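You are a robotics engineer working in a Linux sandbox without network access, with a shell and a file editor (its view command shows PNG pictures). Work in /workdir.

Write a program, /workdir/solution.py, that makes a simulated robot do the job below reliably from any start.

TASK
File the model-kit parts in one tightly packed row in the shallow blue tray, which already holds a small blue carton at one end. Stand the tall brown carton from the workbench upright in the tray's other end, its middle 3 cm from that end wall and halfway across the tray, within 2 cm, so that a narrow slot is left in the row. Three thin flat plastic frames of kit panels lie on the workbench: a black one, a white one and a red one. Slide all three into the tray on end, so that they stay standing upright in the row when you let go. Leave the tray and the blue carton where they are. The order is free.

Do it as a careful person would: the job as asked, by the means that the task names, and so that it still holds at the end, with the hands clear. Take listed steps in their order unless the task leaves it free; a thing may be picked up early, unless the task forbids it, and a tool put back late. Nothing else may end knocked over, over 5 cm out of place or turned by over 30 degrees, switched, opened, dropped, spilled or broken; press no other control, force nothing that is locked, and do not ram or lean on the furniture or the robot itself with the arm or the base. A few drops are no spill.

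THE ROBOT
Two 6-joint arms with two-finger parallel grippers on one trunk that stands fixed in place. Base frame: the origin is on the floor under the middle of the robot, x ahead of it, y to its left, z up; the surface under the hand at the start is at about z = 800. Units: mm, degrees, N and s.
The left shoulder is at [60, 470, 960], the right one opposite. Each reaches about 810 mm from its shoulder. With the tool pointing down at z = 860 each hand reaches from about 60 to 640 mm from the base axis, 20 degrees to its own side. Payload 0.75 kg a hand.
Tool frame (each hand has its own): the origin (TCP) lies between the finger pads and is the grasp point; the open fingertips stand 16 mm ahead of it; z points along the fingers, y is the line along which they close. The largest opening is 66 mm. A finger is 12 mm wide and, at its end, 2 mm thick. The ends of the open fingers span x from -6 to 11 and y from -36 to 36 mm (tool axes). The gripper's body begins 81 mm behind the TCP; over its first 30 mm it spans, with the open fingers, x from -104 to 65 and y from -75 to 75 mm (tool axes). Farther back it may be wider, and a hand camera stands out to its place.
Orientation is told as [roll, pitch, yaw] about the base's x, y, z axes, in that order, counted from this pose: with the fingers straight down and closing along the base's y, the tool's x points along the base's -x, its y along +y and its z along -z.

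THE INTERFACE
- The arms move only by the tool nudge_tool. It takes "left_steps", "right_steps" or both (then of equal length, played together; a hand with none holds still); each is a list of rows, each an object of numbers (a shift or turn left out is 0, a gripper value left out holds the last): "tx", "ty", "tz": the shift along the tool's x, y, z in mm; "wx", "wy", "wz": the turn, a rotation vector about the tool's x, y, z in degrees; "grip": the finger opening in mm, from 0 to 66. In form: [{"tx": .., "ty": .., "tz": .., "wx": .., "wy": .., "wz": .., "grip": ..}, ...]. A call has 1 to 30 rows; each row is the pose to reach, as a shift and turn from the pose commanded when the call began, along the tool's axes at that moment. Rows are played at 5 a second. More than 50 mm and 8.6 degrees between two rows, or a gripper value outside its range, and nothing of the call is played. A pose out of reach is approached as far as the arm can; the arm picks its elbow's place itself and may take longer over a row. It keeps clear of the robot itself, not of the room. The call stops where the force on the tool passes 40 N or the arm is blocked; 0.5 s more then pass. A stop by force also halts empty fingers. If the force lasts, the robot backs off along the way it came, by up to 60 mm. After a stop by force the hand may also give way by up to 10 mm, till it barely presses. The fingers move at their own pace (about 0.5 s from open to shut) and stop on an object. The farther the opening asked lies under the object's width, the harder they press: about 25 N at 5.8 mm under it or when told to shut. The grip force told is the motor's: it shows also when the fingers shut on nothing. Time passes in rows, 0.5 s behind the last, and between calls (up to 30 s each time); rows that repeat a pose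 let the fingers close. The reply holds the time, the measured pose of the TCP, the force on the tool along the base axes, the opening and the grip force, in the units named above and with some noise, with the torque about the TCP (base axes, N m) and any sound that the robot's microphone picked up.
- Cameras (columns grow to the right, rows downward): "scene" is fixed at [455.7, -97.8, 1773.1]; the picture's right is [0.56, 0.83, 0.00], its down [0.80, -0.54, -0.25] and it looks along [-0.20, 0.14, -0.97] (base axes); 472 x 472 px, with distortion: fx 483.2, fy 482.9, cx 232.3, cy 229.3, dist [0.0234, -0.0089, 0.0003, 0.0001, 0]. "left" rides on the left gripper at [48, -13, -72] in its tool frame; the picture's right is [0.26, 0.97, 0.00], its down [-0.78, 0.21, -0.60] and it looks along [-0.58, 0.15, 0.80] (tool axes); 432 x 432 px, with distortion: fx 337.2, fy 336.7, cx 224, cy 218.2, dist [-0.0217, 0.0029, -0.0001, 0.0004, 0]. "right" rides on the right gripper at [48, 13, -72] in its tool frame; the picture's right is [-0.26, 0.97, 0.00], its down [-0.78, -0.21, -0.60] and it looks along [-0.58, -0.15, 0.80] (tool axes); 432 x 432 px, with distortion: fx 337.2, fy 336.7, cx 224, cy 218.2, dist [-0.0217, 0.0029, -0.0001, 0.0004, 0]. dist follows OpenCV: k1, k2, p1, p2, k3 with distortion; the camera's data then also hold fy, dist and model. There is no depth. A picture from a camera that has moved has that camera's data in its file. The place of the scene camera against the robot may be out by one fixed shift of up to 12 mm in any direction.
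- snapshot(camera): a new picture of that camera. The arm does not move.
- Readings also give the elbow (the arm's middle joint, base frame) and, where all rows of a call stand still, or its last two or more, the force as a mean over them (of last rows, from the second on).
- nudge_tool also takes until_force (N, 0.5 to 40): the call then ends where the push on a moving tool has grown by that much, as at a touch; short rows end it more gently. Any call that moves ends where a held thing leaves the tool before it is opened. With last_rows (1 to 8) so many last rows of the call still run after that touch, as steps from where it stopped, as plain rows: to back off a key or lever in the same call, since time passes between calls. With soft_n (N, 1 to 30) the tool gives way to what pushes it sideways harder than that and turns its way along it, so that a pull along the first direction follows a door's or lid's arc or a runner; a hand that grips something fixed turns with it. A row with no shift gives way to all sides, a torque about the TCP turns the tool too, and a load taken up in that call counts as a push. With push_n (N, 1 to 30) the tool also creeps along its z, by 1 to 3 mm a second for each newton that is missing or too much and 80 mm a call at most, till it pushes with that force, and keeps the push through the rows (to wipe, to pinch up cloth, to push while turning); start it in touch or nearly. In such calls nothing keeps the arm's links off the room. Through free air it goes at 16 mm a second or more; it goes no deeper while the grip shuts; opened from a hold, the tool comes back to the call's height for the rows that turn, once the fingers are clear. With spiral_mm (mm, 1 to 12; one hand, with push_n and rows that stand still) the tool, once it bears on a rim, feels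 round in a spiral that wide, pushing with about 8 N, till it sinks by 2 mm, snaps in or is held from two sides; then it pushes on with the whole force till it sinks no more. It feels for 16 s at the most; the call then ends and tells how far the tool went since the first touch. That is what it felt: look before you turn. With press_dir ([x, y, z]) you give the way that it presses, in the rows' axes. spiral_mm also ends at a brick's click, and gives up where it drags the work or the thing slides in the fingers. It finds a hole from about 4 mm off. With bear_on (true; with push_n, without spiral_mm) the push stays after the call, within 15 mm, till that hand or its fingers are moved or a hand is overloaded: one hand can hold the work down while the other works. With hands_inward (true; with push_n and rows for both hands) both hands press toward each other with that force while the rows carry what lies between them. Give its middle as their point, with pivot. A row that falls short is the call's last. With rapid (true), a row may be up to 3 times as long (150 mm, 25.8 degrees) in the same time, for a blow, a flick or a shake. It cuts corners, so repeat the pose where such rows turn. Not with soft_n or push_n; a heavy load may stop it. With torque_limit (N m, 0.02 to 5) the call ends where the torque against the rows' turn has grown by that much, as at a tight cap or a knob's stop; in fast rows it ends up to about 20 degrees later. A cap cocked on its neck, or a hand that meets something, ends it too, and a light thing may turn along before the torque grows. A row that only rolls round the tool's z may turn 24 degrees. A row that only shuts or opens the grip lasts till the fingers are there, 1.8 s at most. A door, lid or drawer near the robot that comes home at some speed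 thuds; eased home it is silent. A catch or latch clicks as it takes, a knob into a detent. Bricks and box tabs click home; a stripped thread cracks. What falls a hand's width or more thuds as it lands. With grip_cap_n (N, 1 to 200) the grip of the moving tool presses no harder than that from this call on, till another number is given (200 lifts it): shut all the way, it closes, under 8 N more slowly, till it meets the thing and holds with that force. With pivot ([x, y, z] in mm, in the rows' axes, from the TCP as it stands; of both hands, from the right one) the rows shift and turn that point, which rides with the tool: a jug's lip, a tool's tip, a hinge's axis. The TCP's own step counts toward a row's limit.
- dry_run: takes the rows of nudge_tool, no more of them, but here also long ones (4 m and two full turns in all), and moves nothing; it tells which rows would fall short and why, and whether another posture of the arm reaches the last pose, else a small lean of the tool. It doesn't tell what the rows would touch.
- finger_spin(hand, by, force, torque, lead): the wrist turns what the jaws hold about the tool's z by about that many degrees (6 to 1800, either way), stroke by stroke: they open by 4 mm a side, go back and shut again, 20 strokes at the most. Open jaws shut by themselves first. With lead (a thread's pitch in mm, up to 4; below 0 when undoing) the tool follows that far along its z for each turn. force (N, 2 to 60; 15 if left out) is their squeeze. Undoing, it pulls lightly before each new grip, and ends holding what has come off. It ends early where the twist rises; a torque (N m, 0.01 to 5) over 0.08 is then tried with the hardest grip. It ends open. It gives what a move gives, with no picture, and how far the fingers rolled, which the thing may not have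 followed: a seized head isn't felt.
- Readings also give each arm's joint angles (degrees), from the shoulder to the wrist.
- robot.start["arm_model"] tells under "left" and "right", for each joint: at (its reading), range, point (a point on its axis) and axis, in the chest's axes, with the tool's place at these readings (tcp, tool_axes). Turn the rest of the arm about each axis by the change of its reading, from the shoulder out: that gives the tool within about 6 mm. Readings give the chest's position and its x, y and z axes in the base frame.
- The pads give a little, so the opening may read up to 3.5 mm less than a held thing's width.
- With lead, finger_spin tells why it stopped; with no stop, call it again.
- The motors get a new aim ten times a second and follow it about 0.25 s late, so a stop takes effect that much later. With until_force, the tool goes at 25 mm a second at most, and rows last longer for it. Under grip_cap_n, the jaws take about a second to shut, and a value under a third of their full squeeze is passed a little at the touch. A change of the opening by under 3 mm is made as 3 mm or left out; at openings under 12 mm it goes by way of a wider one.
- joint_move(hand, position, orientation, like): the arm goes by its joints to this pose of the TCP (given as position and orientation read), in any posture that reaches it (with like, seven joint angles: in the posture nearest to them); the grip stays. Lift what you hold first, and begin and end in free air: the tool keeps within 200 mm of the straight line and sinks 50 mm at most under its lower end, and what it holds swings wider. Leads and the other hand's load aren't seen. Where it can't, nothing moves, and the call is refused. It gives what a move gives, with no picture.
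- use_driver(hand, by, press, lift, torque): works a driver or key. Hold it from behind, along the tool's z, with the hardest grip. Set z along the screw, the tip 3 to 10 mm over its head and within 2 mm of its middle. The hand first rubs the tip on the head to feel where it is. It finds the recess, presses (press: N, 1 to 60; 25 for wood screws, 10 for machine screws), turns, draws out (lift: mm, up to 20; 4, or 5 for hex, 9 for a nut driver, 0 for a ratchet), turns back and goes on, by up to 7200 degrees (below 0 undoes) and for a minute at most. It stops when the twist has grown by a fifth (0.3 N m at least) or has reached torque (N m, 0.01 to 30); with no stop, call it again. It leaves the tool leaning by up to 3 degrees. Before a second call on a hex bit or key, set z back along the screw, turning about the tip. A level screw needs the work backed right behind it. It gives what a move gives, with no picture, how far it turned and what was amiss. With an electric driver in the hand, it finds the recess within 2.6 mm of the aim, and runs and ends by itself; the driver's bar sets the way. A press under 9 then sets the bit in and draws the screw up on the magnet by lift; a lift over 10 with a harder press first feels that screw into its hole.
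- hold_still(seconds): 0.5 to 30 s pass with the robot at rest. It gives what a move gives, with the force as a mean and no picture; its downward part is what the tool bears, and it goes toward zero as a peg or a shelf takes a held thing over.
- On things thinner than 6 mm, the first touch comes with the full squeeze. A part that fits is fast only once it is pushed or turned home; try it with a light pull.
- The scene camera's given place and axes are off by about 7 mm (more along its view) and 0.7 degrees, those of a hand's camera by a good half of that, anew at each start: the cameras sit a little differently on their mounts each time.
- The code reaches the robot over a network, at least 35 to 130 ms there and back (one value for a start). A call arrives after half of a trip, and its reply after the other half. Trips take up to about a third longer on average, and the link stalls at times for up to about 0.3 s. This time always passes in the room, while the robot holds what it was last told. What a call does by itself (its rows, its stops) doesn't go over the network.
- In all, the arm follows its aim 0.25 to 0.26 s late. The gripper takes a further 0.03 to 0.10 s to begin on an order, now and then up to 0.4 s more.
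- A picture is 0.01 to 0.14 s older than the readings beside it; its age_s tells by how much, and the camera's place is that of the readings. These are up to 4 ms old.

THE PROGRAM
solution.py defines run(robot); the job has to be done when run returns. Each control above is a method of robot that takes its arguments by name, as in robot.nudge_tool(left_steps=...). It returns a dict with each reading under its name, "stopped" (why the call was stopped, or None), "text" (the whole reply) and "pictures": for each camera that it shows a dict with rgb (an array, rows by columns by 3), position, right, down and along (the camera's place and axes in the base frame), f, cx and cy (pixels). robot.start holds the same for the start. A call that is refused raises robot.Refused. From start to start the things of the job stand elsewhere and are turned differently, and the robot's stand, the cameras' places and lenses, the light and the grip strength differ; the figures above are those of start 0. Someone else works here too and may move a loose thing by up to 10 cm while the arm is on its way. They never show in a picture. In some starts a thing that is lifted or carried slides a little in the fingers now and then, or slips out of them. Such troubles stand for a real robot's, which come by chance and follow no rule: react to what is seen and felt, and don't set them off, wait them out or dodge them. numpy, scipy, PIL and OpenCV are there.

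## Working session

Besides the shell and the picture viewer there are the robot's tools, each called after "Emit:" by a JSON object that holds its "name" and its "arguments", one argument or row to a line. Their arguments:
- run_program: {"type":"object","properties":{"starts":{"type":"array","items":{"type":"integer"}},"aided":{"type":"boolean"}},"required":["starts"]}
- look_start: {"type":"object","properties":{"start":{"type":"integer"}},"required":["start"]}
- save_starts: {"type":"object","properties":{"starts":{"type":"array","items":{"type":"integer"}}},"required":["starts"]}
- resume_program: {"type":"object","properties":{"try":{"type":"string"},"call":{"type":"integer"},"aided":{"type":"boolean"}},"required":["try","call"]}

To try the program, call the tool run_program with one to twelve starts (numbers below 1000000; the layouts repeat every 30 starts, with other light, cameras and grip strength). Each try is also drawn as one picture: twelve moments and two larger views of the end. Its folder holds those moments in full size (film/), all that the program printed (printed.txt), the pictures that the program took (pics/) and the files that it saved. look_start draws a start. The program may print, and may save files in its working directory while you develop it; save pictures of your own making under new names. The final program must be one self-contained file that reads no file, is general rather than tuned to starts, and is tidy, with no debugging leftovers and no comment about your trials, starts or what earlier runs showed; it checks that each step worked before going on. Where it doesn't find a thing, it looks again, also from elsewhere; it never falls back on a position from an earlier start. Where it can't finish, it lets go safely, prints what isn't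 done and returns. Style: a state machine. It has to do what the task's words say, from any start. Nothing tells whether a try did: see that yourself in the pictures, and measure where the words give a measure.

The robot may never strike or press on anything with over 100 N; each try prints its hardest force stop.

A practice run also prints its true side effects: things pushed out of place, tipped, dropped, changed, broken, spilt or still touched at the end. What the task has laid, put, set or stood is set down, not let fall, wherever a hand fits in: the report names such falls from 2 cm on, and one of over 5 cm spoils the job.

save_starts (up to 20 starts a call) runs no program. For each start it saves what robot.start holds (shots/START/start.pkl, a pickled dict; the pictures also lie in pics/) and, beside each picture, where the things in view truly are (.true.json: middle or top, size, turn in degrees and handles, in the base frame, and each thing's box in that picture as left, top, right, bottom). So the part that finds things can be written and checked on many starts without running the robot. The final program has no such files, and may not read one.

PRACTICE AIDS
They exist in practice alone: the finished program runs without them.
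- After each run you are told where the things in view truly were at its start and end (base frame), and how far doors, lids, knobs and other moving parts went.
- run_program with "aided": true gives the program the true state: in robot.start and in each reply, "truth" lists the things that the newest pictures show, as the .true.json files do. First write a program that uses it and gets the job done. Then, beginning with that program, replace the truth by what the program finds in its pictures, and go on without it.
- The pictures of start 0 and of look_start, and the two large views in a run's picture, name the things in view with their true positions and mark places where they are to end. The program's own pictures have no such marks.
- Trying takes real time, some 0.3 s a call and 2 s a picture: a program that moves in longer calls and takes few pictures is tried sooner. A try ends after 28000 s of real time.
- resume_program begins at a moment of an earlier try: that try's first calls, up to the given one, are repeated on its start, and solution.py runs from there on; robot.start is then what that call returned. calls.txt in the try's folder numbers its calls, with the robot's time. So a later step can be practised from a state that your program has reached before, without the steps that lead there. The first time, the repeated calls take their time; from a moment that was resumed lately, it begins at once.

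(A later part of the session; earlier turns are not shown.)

```bash
cd /workdir && sh mk.sh && cp -r src keep/src036 && wc -l src/*.py solution.py && cat mk.sh
```

```text
    78 src/a_geom.py
   392 src/b_vision.py
    34 src/base0.py
   263 src/c_arm.py
   188 src/d_plan.py
   582 src/e_job.py
    28 src/exp1.py
    26 src/exp2.py
    87 src/exp3.py
    14 src/exp4.py
    11 src/exp5.py
    18 src/exp6.py
    60 src/x_log.py
  1563 solution.py
  3344 total
cd /workdir; cat src/[a-w]_*.py src/x_log.py > solution.py; python3 -m pyflakes solution.py 2>/dev/null | head; python3 -m py_compile solution.py
```

```bash
cd /workdir && cat src/a_geom.py src/b_vision.py
```

```text
from collections import Counter
from contextlib import suppress
from dataclasses import dataclass, replace
from enum import Enum
from itertools import product

import cv2
import numpy as np
from scipy.ndimage import map_coordinates
from scipy.optimize import least_squares
from scipy.spatial.transform import Rotation

State = Enum("State", "SURVEY SEARCH INSPECT PLAN APPROACH GRASP LAY_DOWN RIGHT_CARTON STAND_CARTON RELEASE_CARTON "
                      "OFFER_FRAME AIM_FRAME SLIDE_FRAME CLOSE_ROW RELEASE_FRAME CHECK_ROW RECOVER FINISH")

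# ---------------------------------------------------------------- geometry (mm, degrees)

HANDS = ("left", "right")
FINGERS_DOWN = np.diag([-1.0, 1.0, -1.0])


def rot(vector):
    return Rotation.from_rotvec(np.asarray(vector, float), degrees=True).as_matrix()


def rotvec(matrix):
    return Rotation.from_matrix(matrix[:3, :3]).as_rotvec(degrees=True)


def pose(rotation, position=(0, 0, 0)):
    out = np.eye(4)
    out[:3, :3] = rotation[:3, :3]
    out[:3, 3] = position
    return out


def shift(x=0.0, y=0.0, z=0.0):
    return pose(np.eye(3), (x, y, z))


def turn(x=0.0, y=0.0, z=0.0):
    return pose(rot((x, y, z)))


def inv(T):
    return pose(T[:3, :3].T, -T[:3, :3].T @ T[:3, 3])


def apply(T, points):
    return np.asarray(points, float) @ T[:3, :3].T + T[:3, 3]


def norm(vector):
    return np.linalg.norm(vector, axis=-1)


def yaw_of(T):
    return np.degrees(np.arctan2(T[1, 0], T[0, 0]))


def wrap(angle, period=360.0):
    return (angle + period / 2) % period - period / 2


def apart(A, B):
    """Distance and angle between two poses."""
    return norm(A[:3, 3] - B[:3, 3]), norm(rotvec(inv(A) @ B))


def difference(A, B):
    """The shift and the turn, along the base axes, that lead from one pose to another."""
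    return np.r_[B[:3, 3] - A[:3, 3], rotvec(B @ inv(A))]


def blend(A, B, share):
    return pose(A[:3, :3] @ rot(rotvec(inv(A) @ B) * share), A[:3, 3] + (B[:3, 3] - A[:3, 3]) * share)


# ---------------------------------------------------------------- models of the things

class Shape:
    """A union of boxes (middle, size), with sample points on its edges and faces."""

    def __init__(self, boxes, spacing, keep=None):
        self.middle = np.array([box[0] for box in boxes], float)
        self.half = np.array([box[1] for box in boxes], float) / 2
        self.centre = self.middle.mean(0)
        axes = np.eye(3)
        edges, faces = [], []
        for middle, half in zip(self.middle, self.half):
            ticks = [((np.arange(n) + 0.5) / n * 2 - 1) * h
                     for h, n in zip(half, np.maximum(np.round(2 * half / spacing), 1))]
            for i, j, k in ((0, 1, 2), (1, 2, 0), (2, 0, 1)):
                for a in (axes[j], -axes[j]):
                    faces += [(middle + a * half + axes[i] * s + axes[k] * t, a)
                              for s in ticks[i][::2] for t in ticks[k][::2]]
                    for b in (axes[k], -axes[k]):
                        edges += [(middle + (a + b) * half + axes[i] * t, axes[i], a, b, 2 * half[[i, j, k]])
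                                  for t in ticks[i] if half[i] > 5]
        edges, faces = np.array(edges), np.array(faces)
        across = 0.2 * (edges[:, 2] - edges[:, 3])
        real = np.ones(len(edges), bool) if keep is None else keep(edges)
        for along in (-1.2, 0, 1.2):
            spot = edges[:, 0] + along * edges[:, 1]
            real &= (self.distance(spot + across) > 0) & (self.distance(spot - across) > 0)
        self.edges = edges[real]
        self.faces = faces[self.distance(faces[:, 0] + 0.2 * faces[:, 1]) > 0]

    def distance(self, points):
        out = np.abs(points[:, None] - self.middle) - self.half
        return (norm(np.maximum(out, 0)) + np.minimum(out.max(2), 0)).min(1)

    def hides(self, eye, points):
        ray = (points - eye)[:, None] + 1e-9
        one, two = (self.middle - self.half - eye) / ray, (self.middle + self.half - eye) / ray
        enter, leave = np.minimum(one, two).max(2), np.maximum(one, two).min(2)
        return ((enter < leave) & (enter < 1) & (leave > 0)).any(1)


def clear_of_round_corners(edges):
    x, y, z = np.abs(edges[:, 0]).T
    return ((x < 35) | (y < 55)) & (z > 10)


# A frame's x runs along its length. The brown carton's y runs along the row, and so does the tray's,
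# away from the blue carton, which is part of the tray's shape.
FRAME = Shape([((0, y, 0), (90, 3, 2.6)) for y in (-26, 26)]
              + [((x, 0, 0), (3, 49, 2.6)) for x in (-43.5, -15, 15, 43.5)]
              + [((x, 0, -0.2), (16, 34, 0.8)) for x in (-29, 0, 29)], 4)
FRAME_SLAB = Shape([((0, 0, 0), (92, 57, 4))], 20)
BROWN = Shape([((0, 0, 45), (75, 50, 90))], 4)
FALLEN_BROWN = Shape([((0, 0, 25), (90, 75, 50))], 4)
TRAY = Shape([((0, 0, 2), (84, 124, 4)), ((0, -30, 39), (50, 60, 70))]
             + [((x, 0, 12.5), (3, 130, 25)) for x in (-43.5, 43.5)]
             + [((0, y, 12.5), (84, 3, 25)) for y in (-63.5, 63.5)], 4, clear_of_round_corners)


def finger_outline(gap, side, length=30.0):
    """Outer edge, tip and inner edge of one finger as the hand camera sees them (tool frame)."""
    outer, front, back = (6.72, gap / 2 + 2.65, 16), (6.72, gap / 2, 16), (-2.97, gap / 2, 16)
    points = [np.add(outer, np.multiply((0.204, 0.422, -1), 0.6 * length)), outer, front, back,
              np.add(back, np.multiply((-0.357, 0.098, -1), length))]
    return np.array(points) * (1, side, 1)


# ---------------------------------------------------------------- vision

WOOD_RED_TO_GREEN = 1.25        # the bench serves for the white balance


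def ramp(values, zero, one):
    return np.clip((values - zero) / (one - zero), 0, 1)


def blur(image, sigma):
    return cv2.GaussianBlur(image, (0, 0), sigma)


def colour_maps(light, red, blue):
    """How much each pixel looks like each colour, from 0 to 1; thin things are judged against the wood near them."""
    wood = np.float32(ramp(blue, 0.27, 0.23) * ramp(red, 0.02, 0.04) * ramp(light, 0.35, 0.6))
    wood_light, wood_red, wood_blue = (
        (blur(values * wood, 25) + 0.02 * np.average(values, weights=wood + 1e-6)) / (blur(wood, 25) + 0.02)
        for values in (light, red, blue))
    brighter, redder, bluer = light / wood_light, red - wood_red, blue - wood_blue
    neutral = ramp(blue, 0.41, 0.37) * ramp(red, 0.10, 0.06) * ramp(red, -0.07, -0.04)
    grey = ramp(blue, 0.18, 0.25) * neutral * ramp(light, 0.85, 0.65)
    maps = {
        "bench": ramp(blue, 0.33, 0.30) * ramp(red, 0.01, 0.03) * ramp(light, 0.3, 0.5),
        "grey": grey,
        "blue": ramp(blue, 0.33, 0.37) * ramp(red, -0.03, -0.06),
        "brown": ramp(blue, 0.14, 0.19) * ramp(blue, 0.32, 0.28) * ramp(red, 0.01, 0.035) * ramp(red, 0.19, 0.15),
        "white": ramp(blue, 0.22, 0.27) * neutral * ramp(brighter, 0.8, 1.1),
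        "black": np.maximum(grey, ramp(brighter, 0.95, 0.85) * ramp(bluer, 0.0, 0.03)
                            * ramp(redder, 0.02, 0.0) * ramp(red, -0.02, 0.0)),
        "red": np.maximum(ramp(red, 0.10, 0.14) * ramp(red + 0.5 * blue, 0.19, 0.24),
                          ramp(redder, 0.015, 0.04) * ramp(bluer, -0.04, -0.02)),
    }
    return {name: np.float32(values) for name, values in maps.items()}


def doubled(direction):
    """Unit vectors with their angle doubled, so that opposite directions agree."""
    return np.c_[direction[:, 0] ** 2 - direction[:, 1] ** 2, 2 * direction[:, 0] * direction[:, 1]]


def edge_directions(channels, valid):
    """For each pixel its edge normal, doubled, of length near 1 on a clear edge."""
    gx, gy = (cv2.Sobel(channels, cv2.CV_32F, *order, scale=1 / 8) for order in ((1, 0), (0, 1)))
    xx, xy, yy = (gx * gx).sum(2), (gx * gy).sum(2), (gy * gy).sum(2)
    grain = np.median((xx + yy)[valid > 0]) if valid.any() else 1.0
    scale = cv2.dilate(xx + yy, np.ones((3, 3))) + 4 * grain + 1e-9
    return np.float32(np.dstack([xx - yy, 2 * xy]) * (valid / scale)[..., None])


class Fit:
    """A fitted pose with the share of its edges and of its colour that the picture bears out."""

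    def __init__(self, T, edges, colour):
        self.T, self.edges, self.colour = T, edges, colour
        self.good, self.merit = edges > 0.55 and colour > 0.35, edges + 0.4 * colour

    def __lt__(self, other):
        return self.merit < other.merit


class View:
    """An undistorted picture with its camera's pose; fits shapes to the edges in it."""

    def __init__(self, picture, camera=None):
        self.K = np.array([[picture["f"], 0, picture["cx"]],
                           [0, picture.get("fy", picture["f"]), picture["cy"]], [0, 0, 1.0]])
        axes = np.array([picture["right"], picture["down"], picture["along"]]).T
        self.T = pose(axes, picture["position"]) if camera is None else camera
        self.size = picture["rgb"].shape[1::-1]
        grid = cv2.initUndistortRectifyMap(self.K, np.array(picture.get("dist", np.zeros(5)), float),
                                           None, self.K, self.size, cv2.CV_32FC1)
        self.rgb = cv2.remap(np.float32(picture["rgb"]), *grid, cv2.INTER_LINEAR, borderMode=cv2.BORDER_REPLICATE)
        red, green, blue = cv2.split(blur(self.rgb, 0.7))
        wood = (blue < 0.45 * green) & (red > green) & (red < 1.6 * green)
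        if wood.mean() > 0.03:
            red *= WOOD_RED_TO_GREEN / np.median(red[wood] / green[wood])
        total = red + green + blue + 20
        light, redness, blueness = total / np.percentile(total, 70), (red - green) / total, (blue + 6) / total
        self.channels = np.float32(np.dstack([light, 2.5 * redness * light, 2.5 * (blueness - 1 / 3) * light]))
        self.colours = colour_maps(light, redness, blueness)
        self.grain = 0.003 + np.percentile(norm(np.diff(self.channels, axis=0)), 45)
        self.blurred = {}
        self.valid = np.zeros(total.shape, np.uint8)
        self.valid[4:-4, 4:-4] = 1
        self.random = np.random.default_rng(0)

    def ignore(self, points, border=1):
        hull = cv2.convexHull(np.int32(self.project(points)))
        cv2.fillConvexPoly(self.valid, hull, 0)
        cv2.polylines(self.valid, [hull], True, 0, border)

    def mask_fingers(self, tool, gap):
        for side in (-1, 1):
            self.ignore(apply(tool, [*finger_outline(gap, side, 90), (-20, side * (gap / 2 + 60), -50)]), 7)

    def project(self, points):
        local = (points - self.T[:3, 3]) @ self.T[:3, :3]
        return local[..., :2] / np.maximum(local[..., 2:], 5) * self.K.diagonal()[:2] + self.K[:2, 2]

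    def at(self, image, pixels):
        index = np.clip(pixels + 0.5, 0, np.subtract(self.size, 1)).astype(int)
        return image[index[..., 1], index[..., 0]]

    def unhidden(self, points, bodies):
        seen = self.at(self.valid, self.project(points)) > 0
        for shape, T in bodies:
            seen &= ~shape.hides(apply(inv(T), self.T[:3, 3]), apply(inv(T), points))
        return seen

    def visible_edges(self, shape, T, others):
        """Edge points in view, their outward normals in the picture, their sharpness, and which are on the outline."""
        point, along, one, two, size = shape.edges.transpose(1, 0, 2)
        seen = self.unhidden(apply(T, point + 0.05 * (one + two)), [(shape, T), *others])
        point, along, one, two, size = shape.edges[seen].transpose(1, 0, 2)
        eye = apply(inv(T), self.T[:3, 3])
        sight = eye - point
        aside = np.cross(along, sight)
        sharp = np.minimum(1.0, 1.5 * norm(aside) / norm(sight))
        aside *= (1.5 * norm(sight) / self.K[0, 0] / norm(aside))[:, None]
        ahead, behind = (shape.hides(eye, eye + 3 * (point + way * aside - eye)) for way in (1, -1))
        aside[ahead] *= -1
        pixel = self.project(apply(T, point))
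        tangent = self.project(apply(T, point + along)) - pixel
        normal = tangent[:, ::-1] * (1, -1) / (norm(tangent)[:, None] + 1e-9)
        normal *= np.sign(((self.project(apply(T, point + aside)) - pixel) * normal).sum(1))[:, None]
        for face, other, width in ((one, two, size[:, 2:]), (two, one, size[:, 1:2])):
            strip = np.abs(((self.project(apply(T, point - other * width)) - pixel) * normal).sum(1))
            sharp /= 1 + ((face * sight).sum(1) > 0) * np.minimum(strip, 2) ** 2 * ramp(strip, 6, 3)
        return point, normal, sharp, ahead != behind

    def visible_faces(self, shape, T, others):
        point, normal = shape.faces.transpose(1, 0, 2)
        sight = apply(inv(T), self.T[:3, 3]) - point
        facing = (normal * sight).sum(1) > 0.2 * norm(sight)
        return point[facing & self.unhidden(apply(T, point + 0.05 * normal), [(shape, T), *others])]

    def nearest_edges(self, pixel, normal, reach):
        """Offset along each normal to the best edge within reach, and whether there is one."""
        step = 0.5
        offsets = np.arange(-reach - 1, reach + 1.01, step)
        tangent = normal[:, ::-1] * (1, -1)
        spots = (pixel[:, None, None] + normal[:, None, None] * offsets[:, None, None]
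                 + tangent[:, None, None] * np.arange(-2.0, 3)[:, None])
        profile = np.stack([map_coordinates(channel, [spots[..., 1], spots[..., 0]], order=1, mode="nearest").mean(2)
                            for channel in cv2.split(self.channels)], -1)
        slope = norm(profile[:, 2:] - profile[:, :-2])
        before, here, after = slope[:, :-2], slope[:, 1:-1], slope[:, 2:]
        merit = np.sqrt(here) * (here > before) * (here >= after) * np.exp(-0.5 * (offsets[2:-2] / reach) ** 2)
        best = np.arange(len(pixel)), merit.argmax(1)
        fine = 0.5 * (after[best] - before[best]) / (2 * here[best] - before[best] - after[best] + 1e-9)
        found = ramp(here[best], self.grain, 2.2 * self.grain) * (merit[best] > 0)
        return offsets[2:-2][best[1]] + step * np.clip(fine, -1, 1), found

    def refine(self, shape, colour, start, prior, sigma, others=(), first_reach=3):
        """Robust least squares on the edges; sigma is the prior's spread (3 shifts, 3 turns, base axes)."""
        T = start
        for reach in (first_reach, 0.75 * first_reach, 2, 1.5, 1.5):
            point, normal, sharp, outline = self.visible_edges(shape, T, others)
            if len(point) < 12:
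                return Fit(T, 0.0, 0.0)
            pixel = self.project(apply(T, point))
            offset, found = self.nearest_edges(pixel, normal, reach)
            moved = [self.project(apply(nudged(T, 0.01 * unit, shape.centre), point)) for unit in np.eye(6)]
            slopes = ((moved - pixel) * normal).sum(2).T / 0.01
            pull = np.r_[apply(prior, shape.centre) - apply(T, shape.centre), rotvec(prior @ inv(T))]
            change = np.zeros(6)
            for _ in range(4):
                miss = offset - slopes @ change
                weight = 2 * sharp * found / (1 + (miss / (0.25 * reach ** 2)) ** 2) ** 2
                cover = np.linalg.inv(slopes.T @ (slopes * weight[:, None]) + np.diag(sigma ** -2.0))
                change = cover @ (slopes.T @ (weight * offset) + pull / sigma ** 2)
            T = nudged(T, change, shape.centre)
        inside = self.at(self.colours[colour], self.project(apply(T, self.visible_faces(shape, T, others))))
        borne_out = np.average(found * ramp(np.abs(miss), 1.2, 0.5), weights=sharp * (0.15 + outline))
        return Fit(T, borne_out, inside.sum() / max(len(inside), 1))

    def locate(self, shape, colour, guess, mm, degrees, others=()):
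        """The pose near the guess that fits the picture best; mm and degrees tell how far off it may be."""
        sigma = np.r_[np.broadcast_to(mm, 3), np.broadcast_to(degrees, 3)].astype(float)
        fits = [self.refine(shape, colour, guess, guess, sigma, others)]
        if fits[0].edges > 0.9 and fits[0].good:
            return fits[0]
        for start in self.likely_shifts(shape, colour, guess, sigma, others, 4) + [None, None]:
            start = max(fits).T if start is None else start
            start = self.anneal(shape, colour, start, guess, sigma, others)
            fits += [self.refine(shape, colour, start, guess, sigma, others, reach) for reach in (2.5, 6)]
        return max(fits)

    def find(self, shape, colour, height, rim, degrees, others, doubted):
        """Search the whole bench for a level shape at that height, by its edges at `rim` above its origin."""
        x, y = np.meshgrid(np.arange(120, 740, 2.0), np.arange(-620, 620, 2.0))
        pixel = np.float32(self.project(np.dstack([x, y, 0 * x + height + rim])))
        valid = self.at(self.valid, pixel)
        directions = blur(edge_directions(cv2.remap(self.channels, pixel, None, cv2.INTER_LINEAR), valid), 0.7)
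        tint = ramp(blur(self.at(self.colours[colour], pixel) * valid, 8), 0.0, 0.2)
        top = shape.edges[(np.abs(shape.edges[:, 0, 2] - rim) < 1.5) & (shape.edges[:, 1, 2] == 0)]
        yaws, scores = np.arange(0, 180, 6), []
        for yaw in yaws:
            point, along = apply(turn(z=yaw), top[:, 0]), apply(turn(z=yaw), top[:, 1])
            template = np.zeros((85, 85, 2), np.float32)
            cell = np.int32(np.round(point / 2 + 42))
            template[cell[:, 1], cell[:, 0]] = -doubled(along) / len(top)
            scores.append(sum(cv2.filter2D(directions[..., i], -1, template[..., i]) for i in (0, 1)))
        score, best_yaw = np.max(scores, 0) * tint, yaws[np.argmax(scores, 0)]
        peaks = np.flatnonzero((score == cv2.dilate(score, np.ones((9, 9)))) & (score > 0.7 * score.max()))
        guesses = [shift(x.flat[peak], y.flat[peak], height) @ turn(z=best_yaw.flat[peak])
                   for peak in peaks[np.argsort(-score.flat[peaks])][:4]]
        fits = [self.locate(shape, colour, guess, (2, 2, 4), (degrees, degrees, 3), others) for guess in guesses]
        merits = [fit.merit + 0.4 * self.bench_around(shape, fit.T)
                  - 0.2 * sum(apart(fit.T, T)[0] < 20 for T in doubted) for fit in fits]
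        plausible = [(merit, fit) for merit, fit in zip(merits, fits) if merit > 1.15 and fit.colour > 0.35]
        return max(plausible)[1] if plausible else None

    def bench_around(self, shape, T):
        """The share of bare bench in a narrow band around the shape."""
        hull, band = cv2.convexHull(np.int32(self.project(apply(T, shape.edges[:, 0])))), np.zeros_like(self.valid)
        cv2.polylines(band, [hull], True, 1, 13)
        cv2.polylines(band, [hull], True, 0, 5)
        cv2.fillConvexPoly(band, hull, 0)
        return np.average(self.colours["bench"], weights=band * self.valid + 1e-6)

    def levels(self, colour):
        """Edge directions and the colour's map, blurred from coarse to fine."""
        if colour not in self.blurred:
            layers = np.dstack([edge_directions(self.channels, self.valid),
                                np.where(self.valid, self.colours[colour], np.float32(0.4))])
            self.blurred[colour] = [blur(layers, width) * np.float32([gain, gain, 1])
                                    for width, gain in ((4, 3), (2, 2), (1, 1.3))]
        return self.blurred[colour]

    def scorer(self, shape, T, others):
        """A function that rates many small changes of the pose at once against a blurred picture."""
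        point, normal, sharp, outline = self.visible_edges(shape, T, others)
        weight = np.sqrt(sharp) * (0.4 + outline)
        some = self.random.permutation(len(point))[:130]
        face = self.random.permutation(self.visible_faces(shape, T, others))[:50]
        per_edge = np.c_[doubled(normal), 0 * weight] * weight[:, None]
        weights = np.vstack([per_edge[some] / (weight[some].sum() + 1),
                             np.tile((0, 0, 0.6 / (len(face) + 1)), (len(face), 1))])
        centre = apply(T, shape.centre)
        arms = apply(T, np.vstack([point[some], face])) - centre

        def score(changes, level):
            moved = arms @ rot(changes[:, 3:]).transpose(0, 2, 1) + (centre + changes[:, :3])[:, None]
            return np.einsum("npc,pc->n", self.at(level, self.project(moved)), weights)
        return score

    def across_sight(self, point):
        """Two directions square to the line of sight to a point, and the size of a pixel there."""
        sight = point - self.T[:3, 3]
        return np.linalg.svd(sight[None])[2][1:], norm(sight) / self.K[0, 0]

    def likely_shifts(self, shape, colour, guess, sigma, others, count):
        """The best few poses among all shifts of the guess across the picture."""
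        across, pixel = self.across_sight(apply(guess, shape.centre))
        spread = across * sigma[:3] ** 2
        ticks = np.arange(0, 3 * sigma[:3].max(), 3 * pixel)
        ticks = np.r_[-ticks[:0:-1], ticks]
        seen = np.stack(np.meshgrid(ticks, ticks), -1).reshape(-1, 2)
        shifts = seen @ np.linalg.solve(spread @ across.T, spread)
        scores = self.scorer(shape, guess, others)(np.c_[shifts, 0 * shifts], self.levels(colour)[0])
        scores -= 0.005 * norm(shifts / sigma[:3]) ** 2
        found = []
        while len(found) < count and np.isfinite(scores.max()):
            best = scores.argmax()
            found.append(shift(*shifts[best]) @ guess)
            scores[norm(seen - seen[best]) < 9 * pixel] = -np.inf
        return found

    def anneal(self, shape, colour, start, prior, sigma, others):
        """Random search over all six degrees of freedom, narrowing as the blur is taken away."""
        across, pixel = self.across_sight(apply(start, shape.centre))
        cover = np.diag(sigma ** 2)
        cover[:3, :3] = np.linalg.inv(np.diag(sigma[:3] ** -2) + across.T @ across / (4 * pixel) ** 2)
        changes = self.random.multivariate_normal(np.zeros(6), cover, 600)
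        begun = np.r_[apply(start, shape.centre) - apply(prior, shape.centre), rotvec(start @ inv(prior))]
        score = self.scorer(shape, start, others)
        for level in (0, 0, 1, 1, 1, 2, 2, 2, 2):
            scores = score(changes, self.levels(colour)[level]) - 0.004 * norm((changes + begun) / sigma) ** 2
            elite = changes[np.argsort(-scores)[:30]]
            scatter = self.random.normal(size=(300, 30)) @ (elite - elite.mean(0)) * 0.14
            changes = np.vstack([elite[:5], np.repeat(elite[:20], 15, 0) + scatter])
        return nudged(start, elite[0], shape.centre)


def nudged(T, change, centre):
    """The pose shifted, and turned about its own point `centre`, along the base axes."""
    pivot = apply(T, centre)
    return pose(rot(change[3:]), pivot + change[:3]) @ shift(*-pivot) @ T


def fit_camera_mount(picture, tool, gap):
    """The hand camera's true pose in the tool frame, from the outlines of the two fingers."""
    view = View(picture)
    given = inv(tool) @ view.T
    share = np.linspace(0.12, 0.88, 12)[:, None]
    lines = [(outline[i], outline[i + 1], side) for side in (-1, 1)
             for outline in [finger_outline(gap, side)] for i in (0, 2, 3)]
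    points = np.vstack([a + (b - a) * share for a, b, _ in lines])
    view.T = given
    tangent = np.repeat([side * (view.project(b) - view.project(a)) for a, b, side in lines], len(share), 0)
    normal = tangent[:, ::-1] * (1, -1) / -norm(tangent)[:, None]
    dark = view.colours["grey"]
    moves = view.random.normal(size=(8000, 3)) * 5
    for width in (4, 2, 1):
        level, pixels = blur(dark, width), view.project(points - moves[:, None])
        contrast = view.at(level, pixels - 2 * width * normal) - view.at(level, pixels + 2 * width * normal)
        best = moves[contrast.mean(1).argmax()]
        moves = best + view.random.normal(size=(2000, 3)) * 0.3 * width
    change, sigma = np.r_[best, 0, 0, 0], np.array([4, 4, 5, 0.25, 0.25, 0.25])

    def outline_at(values):
        view.T = nudged(given, values, np.zeros(3))
        return view.project(points)
    for reach in (3, 2, 2, 1.5):
        slopes = np.stack([((outline_at(change + 0.01 * unit) - outline_at(change)) * normal).sum(1)
                           for unit in np.eye(6)], 1) / 0.01
        offset, found = view.nearest_edges(outline_at(change), normal, reach)
        weight = 3 * found / (1 + (offset / (0.3 * reach)) ** 2)
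        change = change + np.linalg.solve(slopes.T @ (slopes * weight[:, None]) + np.diag(sigma ** -2.0),
                                          slopes.T @ (weight * offset) - change / sigma ** 2)
    return nudged(given, change, np.zeros(3)), np.mean(found * (np.abs(offset) < 0.6))
```

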